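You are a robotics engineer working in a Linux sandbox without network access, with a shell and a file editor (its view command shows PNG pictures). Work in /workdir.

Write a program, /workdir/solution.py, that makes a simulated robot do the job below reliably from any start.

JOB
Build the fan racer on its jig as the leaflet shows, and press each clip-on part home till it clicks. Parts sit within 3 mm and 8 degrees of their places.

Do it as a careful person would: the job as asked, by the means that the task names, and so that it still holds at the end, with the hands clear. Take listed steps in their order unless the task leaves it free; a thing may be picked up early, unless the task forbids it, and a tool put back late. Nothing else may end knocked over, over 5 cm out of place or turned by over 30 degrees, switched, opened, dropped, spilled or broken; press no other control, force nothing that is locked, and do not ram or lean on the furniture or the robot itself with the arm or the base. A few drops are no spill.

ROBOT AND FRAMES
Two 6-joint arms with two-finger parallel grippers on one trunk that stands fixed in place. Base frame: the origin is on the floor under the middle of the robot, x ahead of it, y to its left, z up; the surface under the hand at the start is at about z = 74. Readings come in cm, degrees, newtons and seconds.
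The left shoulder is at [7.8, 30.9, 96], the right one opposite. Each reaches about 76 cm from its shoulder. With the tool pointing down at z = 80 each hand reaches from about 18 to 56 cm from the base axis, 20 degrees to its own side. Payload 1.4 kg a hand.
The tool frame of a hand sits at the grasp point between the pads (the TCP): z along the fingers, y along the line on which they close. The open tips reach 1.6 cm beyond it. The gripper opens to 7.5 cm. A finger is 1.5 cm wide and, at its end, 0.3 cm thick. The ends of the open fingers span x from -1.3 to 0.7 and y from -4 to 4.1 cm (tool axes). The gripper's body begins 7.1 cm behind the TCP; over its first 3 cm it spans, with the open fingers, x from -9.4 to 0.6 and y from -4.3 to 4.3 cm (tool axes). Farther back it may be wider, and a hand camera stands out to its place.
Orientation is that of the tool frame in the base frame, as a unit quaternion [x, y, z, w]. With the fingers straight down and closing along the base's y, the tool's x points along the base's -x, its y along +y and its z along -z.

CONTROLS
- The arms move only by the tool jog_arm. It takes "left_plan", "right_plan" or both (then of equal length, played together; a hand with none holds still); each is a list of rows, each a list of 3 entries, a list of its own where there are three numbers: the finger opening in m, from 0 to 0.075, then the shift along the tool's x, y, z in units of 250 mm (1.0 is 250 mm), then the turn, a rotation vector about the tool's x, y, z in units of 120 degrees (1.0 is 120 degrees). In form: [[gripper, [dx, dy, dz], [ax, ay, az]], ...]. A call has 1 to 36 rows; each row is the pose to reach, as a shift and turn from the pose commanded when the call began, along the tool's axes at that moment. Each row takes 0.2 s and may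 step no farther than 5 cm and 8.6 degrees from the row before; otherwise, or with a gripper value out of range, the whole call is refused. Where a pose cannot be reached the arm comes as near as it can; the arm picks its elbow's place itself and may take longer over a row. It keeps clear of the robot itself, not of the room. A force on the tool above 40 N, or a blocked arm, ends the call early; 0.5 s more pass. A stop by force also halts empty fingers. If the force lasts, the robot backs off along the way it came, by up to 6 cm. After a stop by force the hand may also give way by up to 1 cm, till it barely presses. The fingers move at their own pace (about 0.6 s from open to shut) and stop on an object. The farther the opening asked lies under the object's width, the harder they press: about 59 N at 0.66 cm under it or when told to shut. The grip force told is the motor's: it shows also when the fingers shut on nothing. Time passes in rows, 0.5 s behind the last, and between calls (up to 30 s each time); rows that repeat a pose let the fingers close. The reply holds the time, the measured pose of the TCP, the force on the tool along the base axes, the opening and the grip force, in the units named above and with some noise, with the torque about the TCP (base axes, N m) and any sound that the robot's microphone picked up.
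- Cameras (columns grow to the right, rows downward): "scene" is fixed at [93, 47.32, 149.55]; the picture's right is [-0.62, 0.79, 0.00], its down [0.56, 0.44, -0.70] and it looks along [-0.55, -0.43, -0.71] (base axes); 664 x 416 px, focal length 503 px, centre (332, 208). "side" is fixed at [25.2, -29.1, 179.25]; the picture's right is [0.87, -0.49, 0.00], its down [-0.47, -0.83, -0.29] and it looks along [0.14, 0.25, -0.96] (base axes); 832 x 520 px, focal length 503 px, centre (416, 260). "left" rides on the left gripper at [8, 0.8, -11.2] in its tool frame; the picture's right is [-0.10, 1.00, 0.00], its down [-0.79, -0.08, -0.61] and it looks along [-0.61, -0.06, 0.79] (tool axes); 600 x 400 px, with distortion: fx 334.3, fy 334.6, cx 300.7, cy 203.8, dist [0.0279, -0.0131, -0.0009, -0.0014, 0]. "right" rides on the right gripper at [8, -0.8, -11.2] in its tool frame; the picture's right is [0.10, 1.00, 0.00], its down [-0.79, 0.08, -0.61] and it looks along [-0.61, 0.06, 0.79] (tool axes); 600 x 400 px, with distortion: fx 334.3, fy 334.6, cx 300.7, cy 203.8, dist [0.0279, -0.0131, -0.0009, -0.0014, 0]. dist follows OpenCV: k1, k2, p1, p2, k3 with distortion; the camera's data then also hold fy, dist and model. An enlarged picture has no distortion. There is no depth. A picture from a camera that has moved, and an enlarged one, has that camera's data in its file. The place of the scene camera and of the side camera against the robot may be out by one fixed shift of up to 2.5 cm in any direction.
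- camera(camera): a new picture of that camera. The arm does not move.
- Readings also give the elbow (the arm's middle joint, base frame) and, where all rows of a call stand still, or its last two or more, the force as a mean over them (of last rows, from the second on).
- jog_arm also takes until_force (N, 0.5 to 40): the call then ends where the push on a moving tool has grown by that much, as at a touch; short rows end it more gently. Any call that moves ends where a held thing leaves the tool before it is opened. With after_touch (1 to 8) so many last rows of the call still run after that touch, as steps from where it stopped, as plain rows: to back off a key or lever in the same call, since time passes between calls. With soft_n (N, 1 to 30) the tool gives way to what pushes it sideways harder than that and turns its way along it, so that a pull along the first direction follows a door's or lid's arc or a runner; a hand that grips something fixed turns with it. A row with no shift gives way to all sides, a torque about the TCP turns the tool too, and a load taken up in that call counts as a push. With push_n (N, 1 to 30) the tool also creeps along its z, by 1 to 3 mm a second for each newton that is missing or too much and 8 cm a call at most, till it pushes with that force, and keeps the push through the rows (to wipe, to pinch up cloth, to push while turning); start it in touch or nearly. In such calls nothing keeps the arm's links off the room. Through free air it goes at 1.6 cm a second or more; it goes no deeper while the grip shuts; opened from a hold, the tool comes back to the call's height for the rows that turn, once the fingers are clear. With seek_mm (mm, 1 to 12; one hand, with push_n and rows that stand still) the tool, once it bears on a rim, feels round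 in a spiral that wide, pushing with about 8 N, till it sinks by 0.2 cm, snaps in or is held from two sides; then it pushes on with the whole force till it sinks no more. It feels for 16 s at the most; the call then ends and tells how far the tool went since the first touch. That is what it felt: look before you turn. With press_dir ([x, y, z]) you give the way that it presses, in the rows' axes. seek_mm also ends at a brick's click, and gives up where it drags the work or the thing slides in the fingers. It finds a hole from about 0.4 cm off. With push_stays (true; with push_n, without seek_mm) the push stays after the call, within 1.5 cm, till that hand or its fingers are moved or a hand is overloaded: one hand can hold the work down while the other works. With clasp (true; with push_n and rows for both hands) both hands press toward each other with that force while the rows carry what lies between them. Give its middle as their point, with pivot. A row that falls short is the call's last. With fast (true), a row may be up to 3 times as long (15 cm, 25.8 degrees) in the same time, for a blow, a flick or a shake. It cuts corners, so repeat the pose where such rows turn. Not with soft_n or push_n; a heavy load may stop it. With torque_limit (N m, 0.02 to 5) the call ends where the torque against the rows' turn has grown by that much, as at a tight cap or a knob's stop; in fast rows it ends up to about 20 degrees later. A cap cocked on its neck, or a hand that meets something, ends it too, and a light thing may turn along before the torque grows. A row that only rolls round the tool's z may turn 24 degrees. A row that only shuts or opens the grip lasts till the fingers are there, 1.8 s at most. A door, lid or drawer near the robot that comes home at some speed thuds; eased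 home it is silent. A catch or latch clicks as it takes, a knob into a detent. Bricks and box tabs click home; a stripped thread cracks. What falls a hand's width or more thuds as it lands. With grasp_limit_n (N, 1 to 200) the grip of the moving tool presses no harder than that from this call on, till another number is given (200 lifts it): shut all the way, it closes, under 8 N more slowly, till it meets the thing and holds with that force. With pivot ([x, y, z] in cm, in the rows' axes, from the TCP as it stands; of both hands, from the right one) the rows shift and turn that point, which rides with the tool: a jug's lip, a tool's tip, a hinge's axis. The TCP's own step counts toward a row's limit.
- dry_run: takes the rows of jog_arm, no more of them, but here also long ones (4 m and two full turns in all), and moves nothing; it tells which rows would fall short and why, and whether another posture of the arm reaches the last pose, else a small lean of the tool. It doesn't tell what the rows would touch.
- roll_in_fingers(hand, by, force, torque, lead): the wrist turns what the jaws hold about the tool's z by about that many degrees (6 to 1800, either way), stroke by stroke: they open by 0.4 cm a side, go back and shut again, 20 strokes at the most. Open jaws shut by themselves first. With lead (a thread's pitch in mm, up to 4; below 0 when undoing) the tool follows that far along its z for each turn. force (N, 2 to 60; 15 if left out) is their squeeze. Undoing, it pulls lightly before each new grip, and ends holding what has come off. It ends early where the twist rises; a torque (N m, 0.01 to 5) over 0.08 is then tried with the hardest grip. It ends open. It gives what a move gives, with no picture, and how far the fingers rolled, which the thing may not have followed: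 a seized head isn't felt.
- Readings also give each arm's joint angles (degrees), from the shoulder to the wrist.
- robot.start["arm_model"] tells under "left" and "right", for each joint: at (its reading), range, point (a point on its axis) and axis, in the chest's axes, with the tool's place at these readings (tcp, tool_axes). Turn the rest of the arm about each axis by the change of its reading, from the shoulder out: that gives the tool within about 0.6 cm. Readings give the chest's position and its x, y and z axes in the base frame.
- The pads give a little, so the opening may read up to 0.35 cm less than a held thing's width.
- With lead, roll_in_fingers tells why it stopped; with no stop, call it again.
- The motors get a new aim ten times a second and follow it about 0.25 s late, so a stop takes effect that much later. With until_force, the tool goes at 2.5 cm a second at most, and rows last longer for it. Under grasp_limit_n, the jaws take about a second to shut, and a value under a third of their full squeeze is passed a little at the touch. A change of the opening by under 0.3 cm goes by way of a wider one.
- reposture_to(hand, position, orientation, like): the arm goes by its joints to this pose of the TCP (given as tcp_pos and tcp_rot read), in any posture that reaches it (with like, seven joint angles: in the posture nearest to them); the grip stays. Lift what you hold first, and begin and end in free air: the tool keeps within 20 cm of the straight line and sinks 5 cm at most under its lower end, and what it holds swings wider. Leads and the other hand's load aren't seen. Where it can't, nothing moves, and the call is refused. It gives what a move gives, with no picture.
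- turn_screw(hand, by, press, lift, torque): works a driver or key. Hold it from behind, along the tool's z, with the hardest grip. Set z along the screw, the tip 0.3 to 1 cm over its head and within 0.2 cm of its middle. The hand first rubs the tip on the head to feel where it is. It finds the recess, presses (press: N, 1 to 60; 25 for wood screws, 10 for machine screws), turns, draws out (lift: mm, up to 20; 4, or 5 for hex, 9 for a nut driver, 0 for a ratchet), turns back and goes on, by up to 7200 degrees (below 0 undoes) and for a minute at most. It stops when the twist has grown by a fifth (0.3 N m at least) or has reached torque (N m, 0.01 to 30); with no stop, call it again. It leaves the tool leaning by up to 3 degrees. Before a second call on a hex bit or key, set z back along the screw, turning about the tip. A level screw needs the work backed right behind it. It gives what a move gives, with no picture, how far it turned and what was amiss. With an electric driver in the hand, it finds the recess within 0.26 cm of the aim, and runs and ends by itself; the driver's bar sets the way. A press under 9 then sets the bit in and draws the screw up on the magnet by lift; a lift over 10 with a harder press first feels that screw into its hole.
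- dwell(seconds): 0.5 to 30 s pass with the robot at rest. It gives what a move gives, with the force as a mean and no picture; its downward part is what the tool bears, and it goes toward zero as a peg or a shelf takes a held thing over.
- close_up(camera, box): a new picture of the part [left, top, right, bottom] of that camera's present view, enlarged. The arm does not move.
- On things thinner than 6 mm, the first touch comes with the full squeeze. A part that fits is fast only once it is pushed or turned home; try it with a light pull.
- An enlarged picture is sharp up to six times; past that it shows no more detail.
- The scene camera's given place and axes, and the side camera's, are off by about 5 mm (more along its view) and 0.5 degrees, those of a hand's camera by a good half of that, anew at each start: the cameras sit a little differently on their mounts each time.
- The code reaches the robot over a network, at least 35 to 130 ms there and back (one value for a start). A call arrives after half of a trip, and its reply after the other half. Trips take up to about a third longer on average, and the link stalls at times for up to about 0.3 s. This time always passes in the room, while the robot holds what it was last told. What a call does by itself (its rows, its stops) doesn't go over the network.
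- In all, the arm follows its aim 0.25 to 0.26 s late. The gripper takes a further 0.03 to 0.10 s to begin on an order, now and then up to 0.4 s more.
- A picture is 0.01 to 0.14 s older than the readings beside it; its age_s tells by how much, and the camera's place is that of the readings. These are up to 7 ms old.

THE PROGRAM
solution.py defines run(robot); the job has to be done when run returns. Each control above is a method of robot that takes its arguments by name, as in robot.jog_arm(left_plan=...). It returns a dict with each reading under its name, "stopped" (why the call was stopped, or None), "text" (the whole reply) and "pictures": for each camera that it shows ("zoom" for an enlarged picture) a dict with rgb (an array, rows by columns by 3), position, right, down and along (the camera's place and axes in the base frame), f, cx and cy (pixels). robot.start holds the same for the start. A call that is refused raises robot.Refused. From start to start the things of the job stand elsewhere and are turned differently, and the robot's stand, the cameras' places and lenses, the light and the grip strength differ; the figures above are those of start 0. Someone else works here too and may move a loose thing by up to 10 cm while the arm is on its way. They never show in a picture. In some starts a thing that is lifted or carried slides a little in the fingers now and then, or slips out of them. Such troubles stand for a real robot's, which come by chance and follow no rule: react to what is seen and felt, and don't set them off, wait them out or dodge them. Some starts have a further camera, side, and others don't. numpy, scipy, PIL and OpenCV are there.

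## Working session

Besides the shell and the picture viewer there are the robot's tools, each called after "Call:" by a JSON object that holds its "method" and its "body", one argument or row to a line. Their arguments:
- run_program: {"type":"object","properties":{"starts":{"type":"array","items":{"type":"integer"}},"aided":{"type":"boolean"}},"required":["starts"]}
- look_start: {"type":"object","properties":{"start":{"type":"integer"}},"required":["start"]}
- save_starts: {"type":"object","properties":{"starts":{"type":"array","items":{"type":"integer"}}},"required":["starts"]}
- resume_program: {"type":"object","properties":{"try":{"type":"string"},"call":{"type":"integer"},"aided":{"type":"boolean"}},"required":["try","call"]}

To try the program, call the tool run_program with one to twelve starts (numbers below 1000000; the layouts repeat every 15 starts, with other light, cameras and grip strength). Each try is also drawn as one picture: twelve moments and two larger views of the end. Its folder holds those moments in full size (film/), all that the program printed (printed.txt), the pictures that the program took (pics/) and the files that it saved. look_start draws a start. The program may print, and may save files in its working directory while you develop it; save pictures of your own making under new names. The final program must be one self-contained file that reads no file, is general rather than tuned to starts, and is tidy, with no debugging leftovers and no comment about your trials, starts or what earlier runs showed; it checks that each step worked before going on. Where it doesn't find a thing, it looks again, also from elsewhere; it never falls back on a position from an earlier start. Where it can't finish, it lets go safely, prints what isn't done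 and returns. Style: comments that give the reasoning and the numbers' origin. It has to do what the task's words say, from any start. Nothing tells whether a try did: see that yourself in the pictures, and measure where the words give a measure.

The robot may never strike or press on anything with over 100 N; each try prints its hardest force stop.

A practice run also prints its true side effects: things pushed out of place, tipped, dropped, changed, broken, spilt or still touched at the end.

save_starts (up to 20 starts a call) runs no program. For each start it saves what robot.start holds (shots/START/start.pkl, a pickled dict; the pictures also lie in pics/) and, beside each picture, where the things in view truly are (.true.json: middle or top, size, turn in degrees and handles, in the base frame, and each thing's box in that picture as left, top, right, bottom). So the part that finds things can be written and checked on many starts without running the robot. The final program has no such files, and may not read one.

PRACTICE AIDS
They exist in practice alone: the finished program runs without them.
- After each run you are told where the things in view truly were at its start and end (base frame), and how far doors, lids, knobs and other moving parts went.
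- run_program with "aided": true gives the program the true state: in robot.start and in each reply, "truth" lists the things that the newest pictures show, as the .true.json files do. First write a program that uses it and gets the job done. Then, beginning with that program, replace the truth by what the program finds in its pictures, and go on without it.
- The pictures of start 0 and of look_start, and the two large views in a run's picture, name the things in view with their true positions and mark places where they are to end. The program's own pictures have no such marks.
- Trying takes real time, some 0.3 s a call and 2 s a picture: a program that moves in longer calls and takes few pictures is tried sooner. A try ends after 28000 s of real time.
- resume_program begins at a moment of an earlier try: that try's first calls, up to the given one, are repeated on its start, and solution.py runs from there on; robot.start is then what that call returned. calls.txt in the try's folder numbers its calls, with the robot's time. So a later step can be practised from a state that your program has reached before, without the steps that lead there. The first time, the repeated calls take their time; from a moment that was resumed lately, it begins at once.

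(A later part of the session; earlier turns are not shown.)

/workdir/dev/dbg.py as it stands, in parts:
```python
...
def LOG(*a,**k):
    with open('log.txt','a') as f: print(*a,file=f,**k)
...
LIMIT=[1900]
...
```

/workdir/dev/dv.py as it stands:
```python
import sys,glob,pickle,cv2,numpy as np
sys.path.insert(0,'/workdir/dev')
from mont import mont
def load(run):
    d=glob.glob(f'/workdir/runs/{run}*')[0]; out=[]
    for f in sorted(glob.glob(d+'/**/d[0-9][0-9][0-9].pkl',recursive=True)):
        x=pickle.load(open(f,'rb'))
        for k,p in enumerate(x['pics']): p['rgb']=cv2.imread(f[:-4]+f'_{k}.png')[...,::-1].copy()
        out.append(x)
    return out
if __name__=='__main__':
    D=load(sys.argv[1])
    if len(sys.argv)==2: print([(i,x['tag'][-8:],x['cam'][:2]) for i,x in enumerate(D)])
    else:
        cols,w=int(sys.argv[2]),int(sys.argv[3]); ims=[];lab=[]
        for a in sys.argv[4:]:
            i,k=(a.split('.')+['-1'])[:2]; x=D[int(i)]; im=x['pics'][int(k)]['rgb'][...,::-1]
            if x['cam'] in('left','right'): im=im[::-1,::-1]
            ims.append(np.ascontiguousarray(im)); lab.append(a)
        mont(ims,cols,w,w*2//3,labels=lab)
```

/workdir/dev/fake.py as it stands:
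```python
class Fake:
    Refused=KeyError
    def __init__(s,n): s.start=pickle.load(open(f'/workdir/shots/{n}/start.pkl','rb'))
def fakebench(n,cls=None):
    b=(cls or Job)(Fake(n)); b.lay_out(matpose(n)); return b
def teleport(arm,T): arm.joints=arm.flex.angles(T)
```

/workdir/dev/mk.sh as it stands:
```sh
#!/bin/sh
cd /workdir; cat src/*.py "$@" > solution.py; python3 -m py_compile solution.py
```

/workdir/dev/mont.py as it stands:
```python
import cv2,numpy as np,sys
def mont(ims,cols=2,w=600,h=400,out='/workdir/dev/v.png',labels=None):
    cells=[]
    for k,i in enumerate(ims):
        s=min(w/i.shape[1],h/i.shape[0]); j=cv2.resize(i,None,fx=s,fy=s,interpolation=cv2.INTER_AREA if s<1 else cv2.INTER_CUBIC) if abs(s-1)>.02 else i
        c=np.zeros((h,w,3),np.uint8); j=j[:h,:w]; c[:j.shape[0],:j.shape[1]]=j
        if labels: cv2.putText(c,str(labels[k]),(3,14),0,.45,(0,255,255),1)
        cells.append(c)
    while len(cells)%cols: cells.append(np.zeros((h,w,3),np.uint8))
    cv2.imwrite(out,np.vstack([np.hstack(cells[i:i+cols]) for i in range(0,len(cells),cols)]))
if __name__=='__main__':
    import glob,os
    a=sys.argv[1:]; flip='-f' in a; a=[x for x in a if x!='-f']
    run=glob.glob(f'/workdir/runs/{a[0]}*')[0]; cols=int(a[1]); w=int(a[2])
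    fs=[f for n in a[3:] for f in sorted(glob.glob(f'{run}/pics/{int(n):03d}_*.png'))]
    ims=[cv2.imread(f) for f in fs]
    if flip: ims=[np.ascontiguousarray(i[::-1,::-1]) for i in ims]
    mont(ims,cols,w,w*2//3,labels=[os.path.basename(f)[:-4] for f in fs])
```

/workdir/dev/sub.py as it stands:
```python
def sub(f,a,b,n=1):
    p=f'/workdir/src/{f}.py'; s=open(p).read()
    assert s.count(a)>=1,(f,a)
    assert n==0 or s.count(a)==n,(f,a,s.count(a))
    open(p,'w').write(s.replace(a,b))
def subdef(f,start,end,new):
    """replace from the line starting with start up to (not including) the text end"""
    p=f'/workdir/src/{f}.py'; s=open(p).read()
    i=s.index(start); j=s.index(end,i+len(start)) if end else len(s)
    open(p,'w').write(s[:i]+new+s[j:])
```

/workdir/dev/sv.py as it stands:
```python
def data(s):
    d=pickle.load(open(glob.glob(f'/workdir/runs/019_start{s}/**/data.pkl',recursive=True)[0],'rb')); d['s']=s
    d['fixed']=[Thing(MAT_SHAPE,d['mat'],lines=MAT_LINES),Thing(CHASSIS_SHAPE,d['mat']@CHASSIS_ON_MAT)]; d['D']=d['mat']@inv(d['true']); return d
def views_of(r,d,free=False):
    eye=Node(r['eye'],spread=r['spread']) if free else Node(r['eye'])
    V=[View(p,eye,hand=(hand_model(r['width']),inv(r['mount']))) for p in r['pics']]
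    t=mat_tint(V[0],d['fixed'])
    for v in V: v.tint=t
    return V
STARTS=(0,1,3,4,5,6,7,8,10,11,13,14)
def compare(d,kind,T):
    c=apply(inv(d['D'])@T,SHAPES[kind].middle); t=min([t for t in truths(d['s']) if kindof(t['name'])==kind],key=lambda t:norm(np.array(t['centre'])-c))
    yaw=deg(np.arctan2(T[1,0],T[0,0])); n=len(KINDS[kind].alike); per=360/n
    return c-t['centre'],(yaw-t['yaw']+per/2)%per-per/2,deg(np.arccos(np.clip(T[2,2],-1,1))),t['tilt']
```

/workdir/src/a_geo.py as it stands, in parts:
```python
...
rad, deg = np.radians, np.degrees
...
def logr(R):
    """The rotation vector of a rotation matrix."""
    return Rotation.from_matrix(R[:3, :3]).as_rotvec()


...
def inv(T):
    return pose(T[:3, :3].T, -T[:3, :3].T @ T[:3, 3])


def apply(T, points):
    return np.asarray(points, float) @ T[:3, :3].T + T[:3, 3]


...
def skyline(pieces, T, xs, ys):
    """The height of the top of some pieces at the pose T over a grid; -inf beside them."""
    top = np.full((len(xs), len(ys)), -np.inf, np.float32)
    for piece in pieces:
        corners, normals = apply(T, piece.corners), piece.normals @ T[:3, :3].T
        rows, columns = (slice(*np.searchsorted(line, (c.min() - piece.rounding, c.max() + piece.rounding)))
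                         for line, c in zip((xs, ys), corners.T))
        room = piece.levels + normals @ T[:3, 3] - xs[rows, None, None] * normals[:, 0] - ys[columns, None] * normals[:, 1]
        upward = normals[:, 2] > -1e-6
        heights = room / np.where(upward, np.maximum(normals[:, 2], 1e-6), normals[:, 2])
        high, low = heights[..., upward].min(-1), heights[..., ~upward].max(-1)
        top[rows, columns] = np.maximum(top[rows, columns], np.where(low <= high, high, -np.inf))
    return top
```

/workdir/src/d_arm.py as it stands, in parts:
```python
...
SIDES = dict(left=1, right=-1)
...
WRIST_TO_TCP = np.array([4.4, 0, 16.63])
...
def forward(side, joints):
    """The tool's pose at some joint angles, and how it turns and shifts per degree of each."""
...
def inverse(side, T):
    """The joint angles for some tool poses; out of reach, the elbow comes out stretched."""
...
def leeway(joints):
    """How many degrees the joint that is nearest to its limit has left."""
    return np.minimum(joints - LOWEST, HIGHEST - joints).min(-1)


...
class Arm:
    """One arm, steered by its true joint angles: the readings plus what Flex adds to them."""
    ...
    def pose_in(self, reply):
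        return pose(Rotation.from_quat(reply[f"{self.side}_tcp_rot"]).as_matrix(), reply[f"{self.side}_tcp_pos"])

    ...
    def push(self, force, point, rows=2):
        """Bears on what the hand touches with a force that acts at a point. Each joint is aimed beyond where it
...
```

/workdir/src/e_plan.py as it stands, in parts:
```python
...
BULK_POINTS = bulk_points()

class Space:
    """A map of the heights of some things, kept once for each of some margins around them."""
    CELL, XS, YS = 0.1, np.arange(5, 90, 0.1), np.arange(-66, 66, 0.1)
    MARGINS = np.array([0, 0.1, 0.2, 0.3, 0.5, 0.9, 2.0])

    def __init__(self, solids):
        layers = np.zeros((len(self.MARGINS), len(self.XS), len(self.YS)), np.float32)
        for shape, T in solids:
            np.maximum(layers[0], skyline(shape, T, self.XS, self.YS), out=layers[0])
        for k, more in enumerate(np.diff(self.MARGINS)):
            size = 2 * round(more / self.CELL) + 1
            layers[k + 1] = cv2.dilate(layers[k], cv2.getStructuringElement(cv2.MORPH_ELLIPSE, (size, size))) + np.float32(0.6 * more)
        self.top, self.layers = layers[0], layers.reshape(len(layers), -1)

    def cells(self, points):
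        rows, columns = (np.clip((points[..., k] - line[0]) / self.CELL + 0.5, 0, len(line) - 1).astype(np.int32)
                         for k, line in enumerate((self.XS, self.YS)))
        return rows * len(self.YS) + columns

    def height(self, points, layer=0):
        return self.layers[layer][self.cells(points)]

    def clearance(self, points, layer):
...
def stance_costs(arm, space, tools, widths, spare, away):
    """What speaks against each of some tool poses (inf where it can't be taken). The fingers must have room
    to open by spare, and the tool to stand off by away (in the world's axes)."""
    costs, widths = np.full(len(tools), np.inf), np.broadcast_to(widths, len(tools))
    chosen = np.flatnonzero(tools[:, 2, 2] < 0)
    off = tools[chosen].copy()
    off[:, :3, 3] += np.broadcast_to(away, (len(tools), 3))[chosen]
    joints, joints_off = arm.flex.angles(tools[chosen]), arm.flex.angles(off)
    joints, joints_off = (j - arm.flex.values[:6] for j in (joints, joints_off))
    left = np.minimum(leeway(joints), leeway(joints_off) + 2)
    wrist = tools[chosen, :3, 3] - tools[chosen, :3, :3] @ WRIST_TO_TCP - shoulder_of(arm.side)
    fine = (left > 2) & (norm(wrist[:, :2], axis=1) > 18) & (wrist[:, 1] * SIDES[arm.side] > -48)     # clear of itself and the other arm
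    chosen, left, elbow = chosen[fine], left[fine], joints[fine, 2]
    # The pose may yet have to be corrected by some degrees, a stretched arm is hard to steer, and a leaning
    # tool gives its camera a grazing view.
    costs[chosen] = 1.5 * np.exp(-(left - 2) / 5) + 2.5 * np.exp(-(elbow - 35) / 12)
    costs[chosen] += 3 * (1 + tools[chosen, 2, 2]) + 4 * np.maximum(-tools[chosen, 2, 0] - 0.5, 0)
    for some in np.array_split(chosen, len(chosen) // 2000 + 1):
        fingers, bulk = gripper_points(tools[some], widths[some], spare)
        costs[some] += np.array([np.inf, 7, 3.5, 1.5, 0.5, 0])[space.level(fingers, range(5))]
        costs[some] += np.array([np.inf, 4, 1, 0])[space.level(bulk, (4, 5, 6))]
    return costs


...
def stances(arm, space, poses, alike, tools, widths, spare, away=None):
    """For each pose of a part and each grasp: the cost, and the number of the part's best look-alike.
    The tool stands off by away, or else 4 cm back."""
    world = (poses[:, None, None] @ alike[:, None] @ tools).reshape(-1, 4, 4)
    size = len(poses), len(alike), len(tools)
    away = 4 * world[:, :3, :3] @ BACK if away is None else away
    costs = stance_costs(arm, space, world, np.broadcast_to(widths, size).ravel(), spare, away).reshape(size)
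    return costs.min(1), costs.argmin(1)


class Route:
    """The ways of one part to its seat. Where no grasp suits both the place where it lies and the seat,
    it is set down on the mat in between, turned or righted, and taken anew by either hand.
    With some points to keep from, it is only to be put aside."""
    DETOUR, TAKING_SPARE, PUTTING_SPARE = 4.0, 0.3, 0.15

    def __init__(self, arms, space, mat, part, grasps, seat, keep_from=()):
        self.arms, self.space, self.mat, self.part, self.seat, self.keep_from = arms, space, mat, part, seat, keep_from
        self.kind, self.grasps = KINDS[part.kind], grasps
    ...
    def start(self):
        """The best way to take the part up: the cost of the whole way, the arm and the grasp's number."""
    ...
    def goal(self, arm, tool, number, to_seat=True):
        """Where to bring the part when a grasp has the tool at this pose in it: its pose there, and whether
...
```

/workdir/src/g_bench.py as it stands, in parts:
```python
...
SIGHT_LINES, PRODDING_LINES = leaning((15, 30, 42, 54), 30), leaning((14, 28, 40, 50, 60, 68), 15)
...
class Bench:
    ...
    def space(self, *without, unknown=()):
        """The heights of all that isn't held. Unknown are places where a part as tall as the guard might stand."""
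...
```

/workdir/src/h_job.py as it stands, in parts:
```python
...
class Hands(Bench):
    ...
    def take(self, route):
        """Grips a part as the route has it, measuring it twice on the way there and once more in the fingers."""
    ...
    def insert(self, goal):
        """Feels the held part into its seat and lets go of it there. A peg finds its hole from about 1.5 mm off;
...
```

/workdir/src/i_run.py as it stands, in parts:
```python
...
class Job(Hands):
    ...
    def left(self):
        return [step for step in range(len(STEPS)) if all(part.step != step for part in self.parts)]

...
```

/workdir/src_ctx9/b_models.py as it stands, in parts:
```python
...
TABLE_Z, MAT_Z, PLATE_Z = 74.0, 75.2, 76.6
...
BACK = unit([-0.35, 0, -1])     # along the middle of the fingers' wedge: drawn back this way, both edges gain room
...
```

View /workdir/dev/v.png

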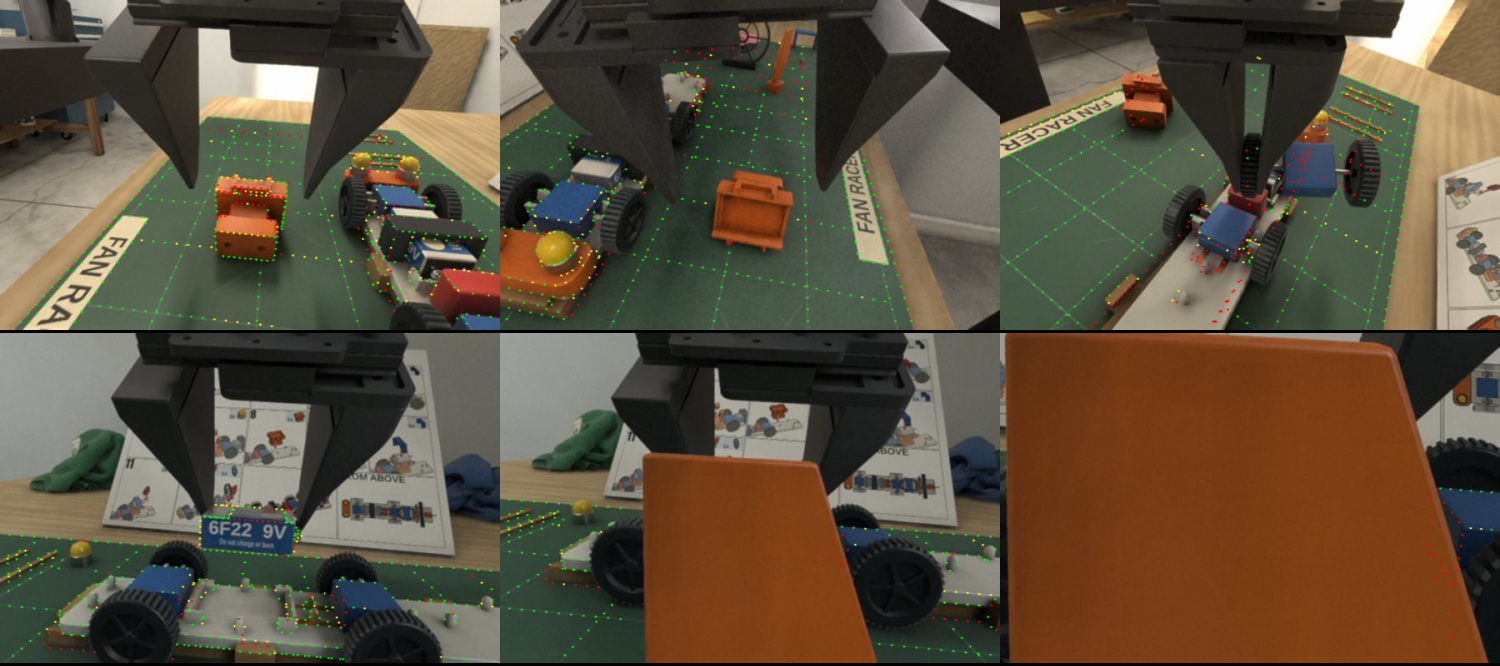

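```bash
cd /workdir && awk '$2>1325 && $2<1352' runs/026_start43/calls.txt | tr '\n' ';'; cat > dev/t44.py <<'E'
exec(open('dev/lib.py').read())
for j in ([52.38,71.85,26.06,64.4,-14.3,-31.92],[55.,76.43,15.17,87.08,-6.6,-30.66]):
    T=forward('right',np.array(j))[0]; print(T[:3,3],T[:3,2],T[:3,0])
for s,j in (('left',[-46.97,11.71,125.15,37.72,2.73,15.29]),('left',[-44.1,15.75,127.61,31.02,2.13,18.29]),('left',[-56.26,-2.9,146.04,23.71,8.69,71.77]),('left',[-57.38,-8.26,152.14,17.96,6.98,94.83]),('left',[-58.39,-7.39,149.52,22.48,8.13,85.91]),('right',[54.97,21.52,139.5,27.14,-24.66,-59.58]),('right',[58.48,28.24,142.76,9.96,-34.38,-90.38]),('right',[65.2,25.28,141.97,19.45,-34.46,-83.04])):
    T=forward(s,np.array(j))[0]; print(s,'tcp',T[:3,3].round(1),'z',T[:3,2].round(2),'cam',apply(T,(8,0,-11.2)).round(1),'wrist',apply(T,-WRIST_TO_TCP).round(1),'minx',apply(T,BULK_POINTS)[apply(T,BULK_POINTS)[:,0].argmin()].round(1))
E
python3 dev/t44.py; python3 - <<'E'
import sys,glob,cv2
sys.path.insert(0,'/workdir/dev'); from mont import mont
ims=[cv2.imread('/workdir/runs/026_start43/film/09_1350s.png'),cv2.imread(sorted(glob.glob('/workdir/runs/026_start40/film/*'))[-2])]
print(ims[0].shape,sorted(glob.glob('/workdir/runs/026_start40/film/*')))
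mont(ims,2,800,500)
E
```

```text
865 1328.4 s jog_arm;866 1328.7 s close_up;867 1329.2 s close_up;868 1334.5 s jog_arm;869 1339.3 s jog_arm;870 1340.2 s reposture_to;871 1341.9 s jog_arm;872 1342.9 s reposture_to;873 1344.8 s jog_arm;874 1347.2 s reposture_to;875 1350.4 s jog_arm;876 1351.0 s close_up;[44.974 10.149 83.805] [ 0.375  0.082 -0.923] [-0.112 -0.985 -0.133]
[37.544  7.831 83.766] [ 0.107 -0.047 -0.993] [-0.079 -0.996  0.039]
left tcp [25.5 11.9 83.8] z [ 0.1  -0.04 -0.99] cam [20.7 19.4 94.3] wrist [ 25.9   8.7 100.7] minx [18.3 20.2 94.4]
left tcp [26.6 12.8 81.1] z [ 0.1  -0.04 -0.99] cam [21.9 20.3 91.6] wrist [27.1  9.6 98. ] minx [19.4 21.1 91.6]
left tcp [24.9 13.6 83.5] z [ 0.25 -0.1  -0.96] cam [26.9 21.2 94.8] wrist [18.1 11.8 99.2] minx [ 12.9  10.9 102.4]
left tcp [24.9 12.3 83.8] z [ 0.27 -0.2  -0.94] cam [28.7 18.4 95.5] wrist [16.7 13.3 98.8] minx [ 11.2  14.6 101.7]
left tcp [24.4 12.9 84. ] z [ 0.26 -0.15 -0.95] cam [27.8 19.4 95.7] wrist [16.7 12.7 99.4] minx [ 11.2  13.2 102.4]
right tcp [ 26.1 -19.5  78.9] z [ 0.27 -0.35 -0.9 ] cam [ 26.1 -22.1  92.4] wrist [ 19.9 -10.1  92. ] minx [14.4 -9.4 95. ]
right tcp [ 29.6 -16.4  77.4] z [ 0.47 -0.31 -0.83] cam [ 30.  -16.3  91.1] wrist [18.6 -9.4 88.6] minx [12.6 -8.8 90.2]
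right tcp [ 27.  -15.6  78.8] z [ 0.47 -0.32 -0.82] cam [ 27.4 -15.1  92.6] wrist [15.9 -8.5 90. ] minx [ 9.9 -7.9 91.6]
(400, 640, 3) ['/workdir/runs/026_start40/film/00_0s.png', '/workdir/runs/026_start40/film/01_37s.png', '/workdir/runs/026_start40/film/02_67s.png', '/workdir/runs/026_start40/film/03_128s.png', '/workdir/runs/026_start40/film/04_214s.png', '/workdir/runs/026_start40/film/05_282s.png', '/workdir/runs/026_start40/film/06_395s.png', '/workdir/runs/026_start40/film/07_486s.png', '/workdir/runs/026_start40/film/08_670s.png', '/workdir/runs/026_start40/film/09_928s.png', '/workdir/runs/026_start40/film/10_1033s.png', '/workdir/runs/026_start40/film/11_1166s.png']
```

View /workdir/dev/v.png

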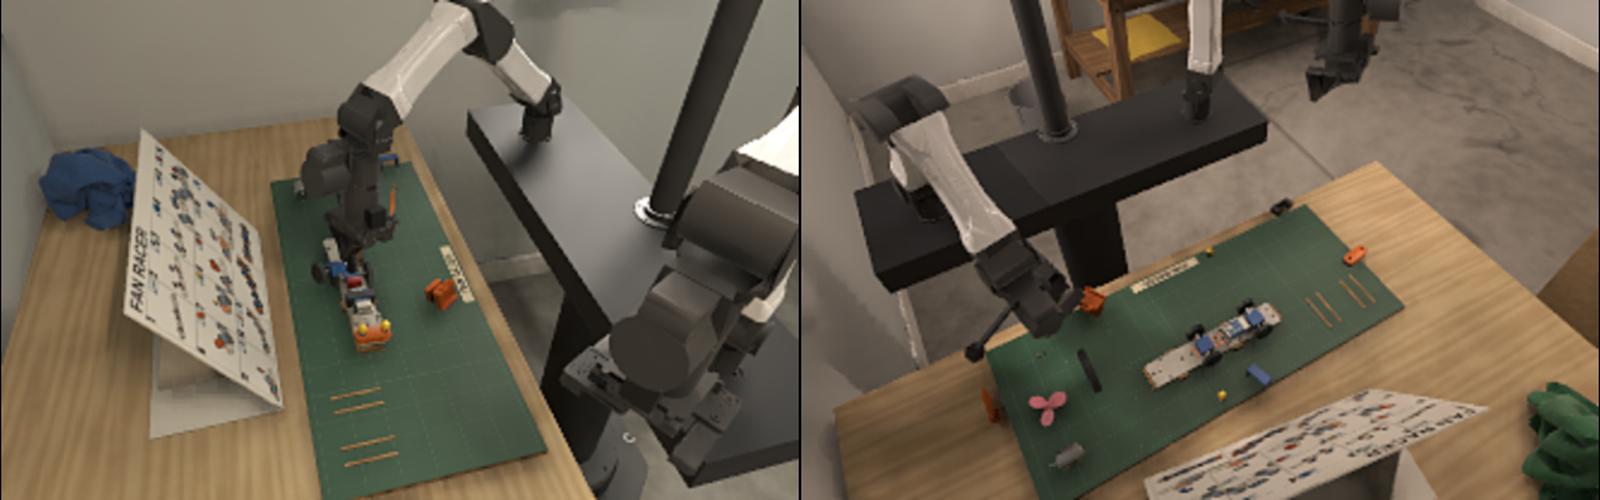

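```bash
cd /workdir && cp -r src src_ctx10 && grep -n "\.top\b\|\.layers\|\.height(" src/*.py | cut -c1-170; cat dev/sub.py; sed -n 150,277p src/f_find.py
```

```text
src/e_plan.py:43:        self.top, self.layers = layers[0], layers.reshape(len(layers), -1)
src/e_plan.py:51:        return self.layers[layer][self.cells(points)]
src/e_plan.py:55:        return (points[..., 2] - self.height(points, layer)).min(-1)
src/e_plan.py:61:            left = left[(points[left, :, 2] > self.layers[layer][cells[left]]).all(-1)]
src/e_plan.py:245:        free = cv2.distanceTransform((np.abs(space.top - MAT_Z) < 0.1).astype(np.uint8), cv2.DIST_L2, 5).ravel() * space.CELL
src/f_find.py:171:        off = self.ground.height(poses[:, :3, :3] @ self.shape.middle + poses[:, :3, 3]) < TABLE_Z - 1
src/g_bench.py:312:        grid[..., 2] = np.maximum(ground.height(grid), TABLE_Z) + 1
src/h_job.py:219:        top[2] = max(top[2], space.height(top) + 0.5)
src/h_job.py:225:            bare = np.flatnonzero(space.height(points) < points[:, 2])
def sub(f,a,b,n=1):
    p=f'/workdir/src/{f}.py'; s=open(p).read()
    assert s.count(a)>=1,(f,a)
    assert n==0 or s.count(a)==n,(f,a,s.count(a))
    open(p,'w').write(s.replace(a,b))
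def subdef(f,start,end,new):
    """replace from the line starting with start up to (not including) the text end"""
    p=f'/workdir/src/{f}.py'; s=open(p).read()
    i=s.index(start); j=s.index(end,i+len(start)) if end else len(s)
    open(p,'w').write(s[:i]+new+s[j:])
            return
        # Most parts stand upright or lean a little; some lie on another side.
        poses = np.where(rng.random((count, 1, 1)) < 0.6, np.eye(4), rng.choice(CUBE, count))
        poses = self.turned(poses, rng.normal(0, 0.35, (count, 3)) * (rng.random((count, 1)) < 0.4))
        poses = self.turned(poses, rng.uniform(-np.pi, np.pi, (count, 1)) * EZ)
        middles, paints, _ = shape.skin
        anchors = (rng.choice(middles[paints == self.kind.paint], count) - shape.middle) * rng.random((count, 1)) ** 0.5 + shape.middle
        poses[:, :3, 3] = rng.choice(patch, count) - (poses[:, :3, :3] @ anchors[..., None])[..., 0]
        poses = self.rested(poses)
        for blur, kept, step, rounds in ((0.4, 30, 1.0, 3), (0.25, 12, 0.45, 4), (0.15, 5, 0.2, 5)):
            self.judges = [clue.judge(shape, self.point, blur) for clue in self.clues]
            poses = self.distinct(poses, self.rate(poses)[0], kept)
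            for _ in range(rounds):
                poses = self.bred(poses, step)
        merits, areas = self.rate(poses)
        self.poses, self.merit, self.share = poses[np.argsort(-merits)], merits.max(), merits.max() / areas[merits.argmax()]

    def rate(self, poses):
        """The clues' mean verdict, less a little for lying askew and for floating or sinking, and all for being off the table."""
        merit, area = np.mean([judge(poses) for judge in self.judges], 0)
        askew = np.minimum(np.arccos(np.clip(np.abs(poses[:, 2, :3]).max(1), 0, 1)) / 0.15, 1) + (poses[:, 2, 2] < 0.7)
        off = self.ground.height(poses[:, :3, :3] @ self.shape.middle + poses[:, :3, 3]) < TABLE_Z - 1
        return merit - area * (0.015 * askew + 0.06 * np.minimum(np.abs(self.heights(poses)), 2) + off), area

    def heights(self, poses):
        points = np.vstack([self.shape.skin[0][::3], self.shape.hull[::len(self.shape.hull) // 50 + 1]])
        return self.ground.clearance(points @ poses[:, :3, :3].swapaxes(1, 2) + poses[:, None, :3, 3], 0)

    def rested(self, poses, which=1):
        poses[:, 2, 3] -= self.heights(poses) * which
        return poses

    def turned(self, poses, vectors):
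        """Each pose turned about the shape's middle."""
        new = poses.copy()
        new[:, :3, :3] = Rotation.from_rotvec(vectors).as_matrix() @ poses[:, :3, :3]
        new[:, :3, 3] += (poses[:, :3, :3] - new[:, :3, :3]) @ self.shape.middle
        return new

    def distinct(self, poses, merits, count):
        poses, kept = poses[np.argsort(-merits)], []
        while len(poses) and len(kept) < count:
            kept.append(poses[0])
            poses = poses[norm((poses - poses[0])[:, :3], axis=(1, 2)) > 0.6]
        return np.array(kept)

    def bred(self, poses, step, brood=14):
        young, rng = np.repeat(poses, brood, 0), self.rng
        size = step * rng.uniform(0.3, 1.3, (len(young), 1))
        size[::brood] = 0
        young = self.turned(young, rng.normal(0, 0.3, (len(young), 3)) * size * np.where(rng.random(size.shape) < 0.5, 1, EZ))
        young[:, :3, 3] += rng.normal(0, 0.5, (len(young), 3)) * size
        young = self.rested(young, (rng.random(len(young)) < 0.75) & (size[:, 0] > 0))
        return young[self.rate(young)[0].reshape(-1, brood).argmax(1) + brood * np.arange(len(poses))]

    def rivals(self):
        """The best pose, and those others that the colours can hardly tell from it: it may be the other way round."""
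        best, about = self.poses[0], shift(*self.shape.middle)
        turned = np.vstack([self.poses, self.rested(best @ about @ CUBE @ inv(about))])
        for step in (0.3, 0.2):
            turned = self.bred(turned, step, 8)
        merits, areas = self.rate(turned)
        kept = []
        for k in np.argsort(-merits):
            if merits[k] > merits.max() - 0.13 * areas[k] and not any(self.kind.same(turned[k], T) for T in kept):
                kept.append(turned[k])
        return [self.kind.righted(T) for T in kept[:8]]


class Verdict:
    """The pose of a part that some close views bear out best, the share of its edges that they show there
    (support), and by how much it beats the next best way that the part might lie (margin)."""

    def __init__(self, search, views, others):
        self.search, self.views, self.others = search, views, others
        tried = [self.fitted(T) for T in search.rivals()]
        for _ in range(3):      # the colours may leave a leaning part some ten degrees off, too far for the edges to pull it in
            best = self.ranked(tried)[0]
            if best.support < 0.35:
                tried += [self.fitted(T) for T in search.turned(np.array([best.T] * 6), search.rng.normal(0, 0.15, (6, 3)))]
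                about = shift(*search.shape.middle)
                tried.append(self.fitted(self.ranked(tried)[0].T @ about @ turn(EZ, 180) @ inv(about)))
        best, *rest = self.ranked(tried)
        self.T, self.support = search.kind.righted(best.T), best.support
        self.margin = min((best.score - other.score for other in rest if not search.kind.same(other.T, best.T)), default=1)

    def fitted(self, T):
        thing = Thing(self.search.shape, Node(T, 0.3, 8))
        support, _, weight = Fit(self.views, self.others + [thing], (0.35, 0.18, 0.08)).support(thing)
        merit, area = self.search.rate(thing.node.T[None])
        return SimpleNamespace(T=thing.node.T, support=support, weight=weight, merit=merit[0], area=area[0])

    def ranked(self, tried):
        """Edges that are found speak for a pose and missing ones against it (some 15 % are found by chance);
        its colours count too, and so does standing upright."""
        weight, area = (max(np.mean([getattr(t, name) for t in tried]), 1e-6) for name in ("weight", "area"))
        for t in tried:
            upright = self.search.kind.righted(t.T)[2, 2] > 0.7
            t.score = (t.support - 0.15) * t.weight / weight + 0.5 * t.merit / area + 0.08 * upright
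        return sorted(tried, key=lambda t: -t.score)


def identify(clues, places, kinds, ground, rng, shunned=()):
    """Finds as many as it can of some parts among a grid of places, as pairs of kind and pose. Parts of one
    colour vie for the patches: the pairing that explains most wins. Shunned are pairs of a kind and a point."""
    kinds, found = list(kinds), []
    while kinds:
        seen = {paint: patches(clues, places, paint) for paint in {KINDS[kind].paint for kind in kinds}}
        searches = [(kind, Search(kind, clues, patch, ground, rng)) for kind in dict.fromkeys(kinds) for patch in seen[KINDS[kind].paint]]
        taken, waiting = [], set()
        for kind, search in sorted(searches, key=lambda pair: -pair[1].merit):
            if search.share < 0.1 or kind not in kinds or kind in waiting:
                continue
            shape, T = search.shape, search.kind.righted(search.poses[0])
            centre = apply(T, shape.middle)
            if any(kind == other and norm(centre - point) < 2.5 for other, point in shunned):
                continue
            if any(norm(centre - point) < 0.7 * (shape.radius + radius) for point, radius in taken):
                waiting.add(kind)       # it is tried again without what has been explained
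                continue
            taken.append((centre, shape.radius))
            found.append((kind, T))
            kinds.remove(kind)
            for clue in clues:
                clue.cover(Thing(shape, T))
        if not taken:
            break
    return found
```

```bash
cd /workdir && python3 - <<'E'
exec(open('/workdir/dev/sub.py').read())
subdef('e_plan','class Space:','    def cells(self','''class Space:
    """A map of the heights of some things in hundredths of a cm, kept once for each of some margins around them."""
    CELL, XS, YS = 0.1, np.arange(5, 90, 0.1), np.arange(-66, 66, 0.1)
    MARGINS = np.array([0, 0.1, 0.2, 0.3, 0.5, 0.9, 2.0])

    def __init__(self, solids):
        top = np.zeros((len(self.XS), len(self.YS)), np.float32)
        for shape, T in solids:
            np.maximum(top, skyline(shape, T, self.XS, self.YS), out=top)
        self.layers = [np.round(100 * top).astype(np.int16)]
        for more in np.diff(self.MARGINS):
            disc = cv2.getStructuringElement(cv2.MORPH_ELLIPSE, (2 * round(more / self.CELL) + 1,) * 2)
            self.layers.append(cv2.dilate(self.layers[-1], disc) + np.int16(round(60 * more)))

''')
sub('e_plan','return self.layers[layer][self.cells(points)]','return self.layers[layer].take(self.cells(points)) / np.float32(100)')
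sub('e_plan','left = left[(points[left, :, 2] > self.layers[layer][cells[left]]).all(-1)]','left = left[(100 * points[left, :, 2] > self.layers[layer].take(cells[left])).all(-1)]')
sub('e_plan','(np.abs(space.top - MAT_Z) < 0.1)','(np.abs(space.layers[0] / 100 - MAT_Z) < 0.1)')
sub('e_plan','len(chosen) // 2000 + 1','len(chosen) // 500 + 1')
subdef('e_plan','    world = (poses[:, None, None]','class Route:','''    frames, costs = (poses[:, None] @ alike).reshape(-1, 1, 4, 4), []
    for some in np.array_split(frames, min(len(frames) * len(tools) // 10000 + 1, len(frames))):
        world = (some @ tools).reshape(-1, 4, 4)
        off = 4 * world[:, :3, :3] @ BACK if away is None else away
        costs.append(stance_costs(arm, space, world, np.broadcast_to(widths, (len(some), len(tools))).ravel(), spare, off))
    costs = np.concatenate(costs).reshape(len(poses), len(alike), len(tools))
    return costs.min(1), costs.argmin(1)


''')
E
python3 dev/t45.py | tr '\n' ';'; python3 dev/t37.py 3 11 14 | cut -c1-500
```

```text
start 10 peak 11;import 84 peak 84;bench 88 peak 88;space 114 peak 201;ground 157 peak 228;tour 178 peak 228;grasps wheels5412 181 peak 228;route 182 peak 253;rests 182 peak 253;grasps keeper19670 184 peak 253;route 178 peak 270;rests 181 peak 270;grasps pylon21602 183 peak 270;route 210 peak 282;rests 210 peak 282;grasps guard7444 210 peak 282;route 213 peak 285;rests 213 peak 285;3 x60 45s whee:l7 whee:r8 keep:l14 keep:l9 batt:l23w2.6>l16w2.6 jump:linf!!(take inf seat 8)[None, None, 34, None]l28>l12 stra:l10 bump:l15>l8 lamp:l11 lamp:l12 pylo:r13>r6 moto:r15w4.4 clam:r11 prop:(inf guard aside)r13>r8 fin:r8 guar:r7
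11 x60 10s whee:l8 whee:r8 keep:r18 keep:l19>r6 batt:l36w2.6>r30w4.9 jump:r10 stra:r8 bump:l11 lamp:l13 lamp:r12 pylo:r7 moto:r15w4.4 clam:r8 prop:(inf guard aside)r12>r10 fin:r13>r7 guar:r6
14 x55 8s whee:l7 whee:l8 keep:l12 keep:l8 batt:l9w2.6 jump:l10 stra:r8 bump:l7 lamp:r13 lamp:l13 pylo:r11>r5 moto:r14w4.4 clam:r5 prop:(inf guard aside)r11>r8 fin:r4 guar:r6
```

```bash
cd /workdir && python3 - <<'E'
exec(open('/workdir/dev/sub.py').read())
subdef('a_geo','        rows, columns = (slice(*np.searchsorted','    return top','''        (first, last), columns = (np.searchsorted(line, (c.min() - piece.rounding, c.max() + piece.rounding))
                                  for line, c in zip((xs, ys), corners.T))
        upward, columns = normals[:, 2] > -1e-6, slice(*columns)
        for rows in (slice(row, min(row + 100, last)) for row in range(first, last, 100)):
            room = piece.levels + normals @ T[:3, 3] - xs[rows, None, None] * normals[:, 0] - ys[columns, None] * normals[:, 1]
            heights = room / np.where(upward, np.maximum(normals[:, 2], 1e-6), normals[:, 2])
            high, low = heights[..., upward].min(-1), heights[..., ~upward].max(-1)
            top[rows, columns] = np.maximum(top[rows, columns], np.where(low <= high, high, -np.inf))
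''')
E
python3 dev/t45.py | tr '\n' ';'; grep -n "dry_run" -r dev/*.py runs/*/printed.txt | head -5
```

```text
start 10 peak 10;import 84 peak 84;bench 88 peak 88;space 105 peak 114;ground 124 peak 138;tour 126 peak 178;grasps wheels5412 130 peak 178;route 153 peak 178;rests 153 peak 178;grasps keeper19670 157 peak 178;route 178 peak 185;rests 182 peak 185;grasps pylon21602 184 peak 185;route 186 peak 192;rests 190 peak 192;grasps guard7444 190 peak 192;route 184 peak 198;rests 192 peak 198;
```

```bash
cd /workdir && cat > dev/x10.py <<'E'

LIMIT[0]=430
def probe(robot):
    rng=np.random.default_rng(int(abs(robot.start['left_tcp_pos'][0])*1000+abs(robot.start['right_tcp_pos'][1])*100)); out=[]
    for side in SIDES:
        arm=Arm(robot,side); A=arm.pose_in(robot.start); n=0
        while n<45:
            far=n>=39
            T=rng.choice(SIGHT_LINES).copy(); T[:3,3]=rng.uniform((22,-30,75),(70 if far else 45,48,92))*(1,SIDES[side],1)
            j=inverse(side,T); w=apply(T,-WRIST_TO_TCP); c=apply(T,(8,0,-11.2))
            if far:
                if not(14.5<j[2]<28 and leeway(j+(0,0,20,0,0,0))>0): continue
            elif leeway(j)<0 or (w[0]>24 and c[0]>19): continue
            n+=1
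            way=arm.joints+(j-arm.joints)*np.linspace(0,1,31)[1:,None]
            plan=[[.075,(D[:3,3]/25).tolist(),(deg(logr(D))/120).tolist()] for D in inv(A)@forward(side,way)[0]]
            try: text=robot.dry_run(**{side+'_plan':plan})['text']
            except robot.Refused as e: text='REFUSED '+str(e)
            out.append((side,way,text))
    pickle.dump(out,open('probe.pkl','wb'))
_grip=Arm.grip; _settle=Arm.settle; N=[0]; GOAL=[None]
def _s(self,goal,back,within,*a,**k):
    r=_settle(self,goal,back,within,*a,**k)
    if within==0.12:
        GOAL[0]=goal; N[0]+=1; LOG(' SET',N[0]%2,(self.tool-goal)[:3,3],end='')
        if N[0]%2: self.push(np.zeros(3),goal[:3,3],1); LOG(' RLX',(self.tool-goal)[:3,3],end='')
    return r
def _g(self,opening,**o):
    r=_grip(self,opening,**o)
    if o: LOG(' GRP',(self.tool-GOAL[0])[:3,3],end='')
    return r
Arm.settle,Arm.grip=_s,_g
_take=Hands.take
def _t(self,route):
    _take(self,route); LOG(' VIS',(self.arm.tool-GOAL[0])[:3,3]); 
Hands.take=_t
_lg=Hands.let_go
def _l(self):
    arm=self.arm; a=arm.tool; LOG(' BEFORE',(a@arm.eye@self.hold)[:3,3],end=''); _lg(self)
Hands.let_go=_l
_sd=Hands.set_down
def _d(self,goal):
    LOG(' GOAL',goal[:3,3],end=''); _sd(self,goal)
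Hands.set_down=_d
_run3=run
def run(robot):
    probe(robot); _run3(robot)
E
dev/mk.sh dev/dbg.py dev/x10.py
```

```text
(no output)
```

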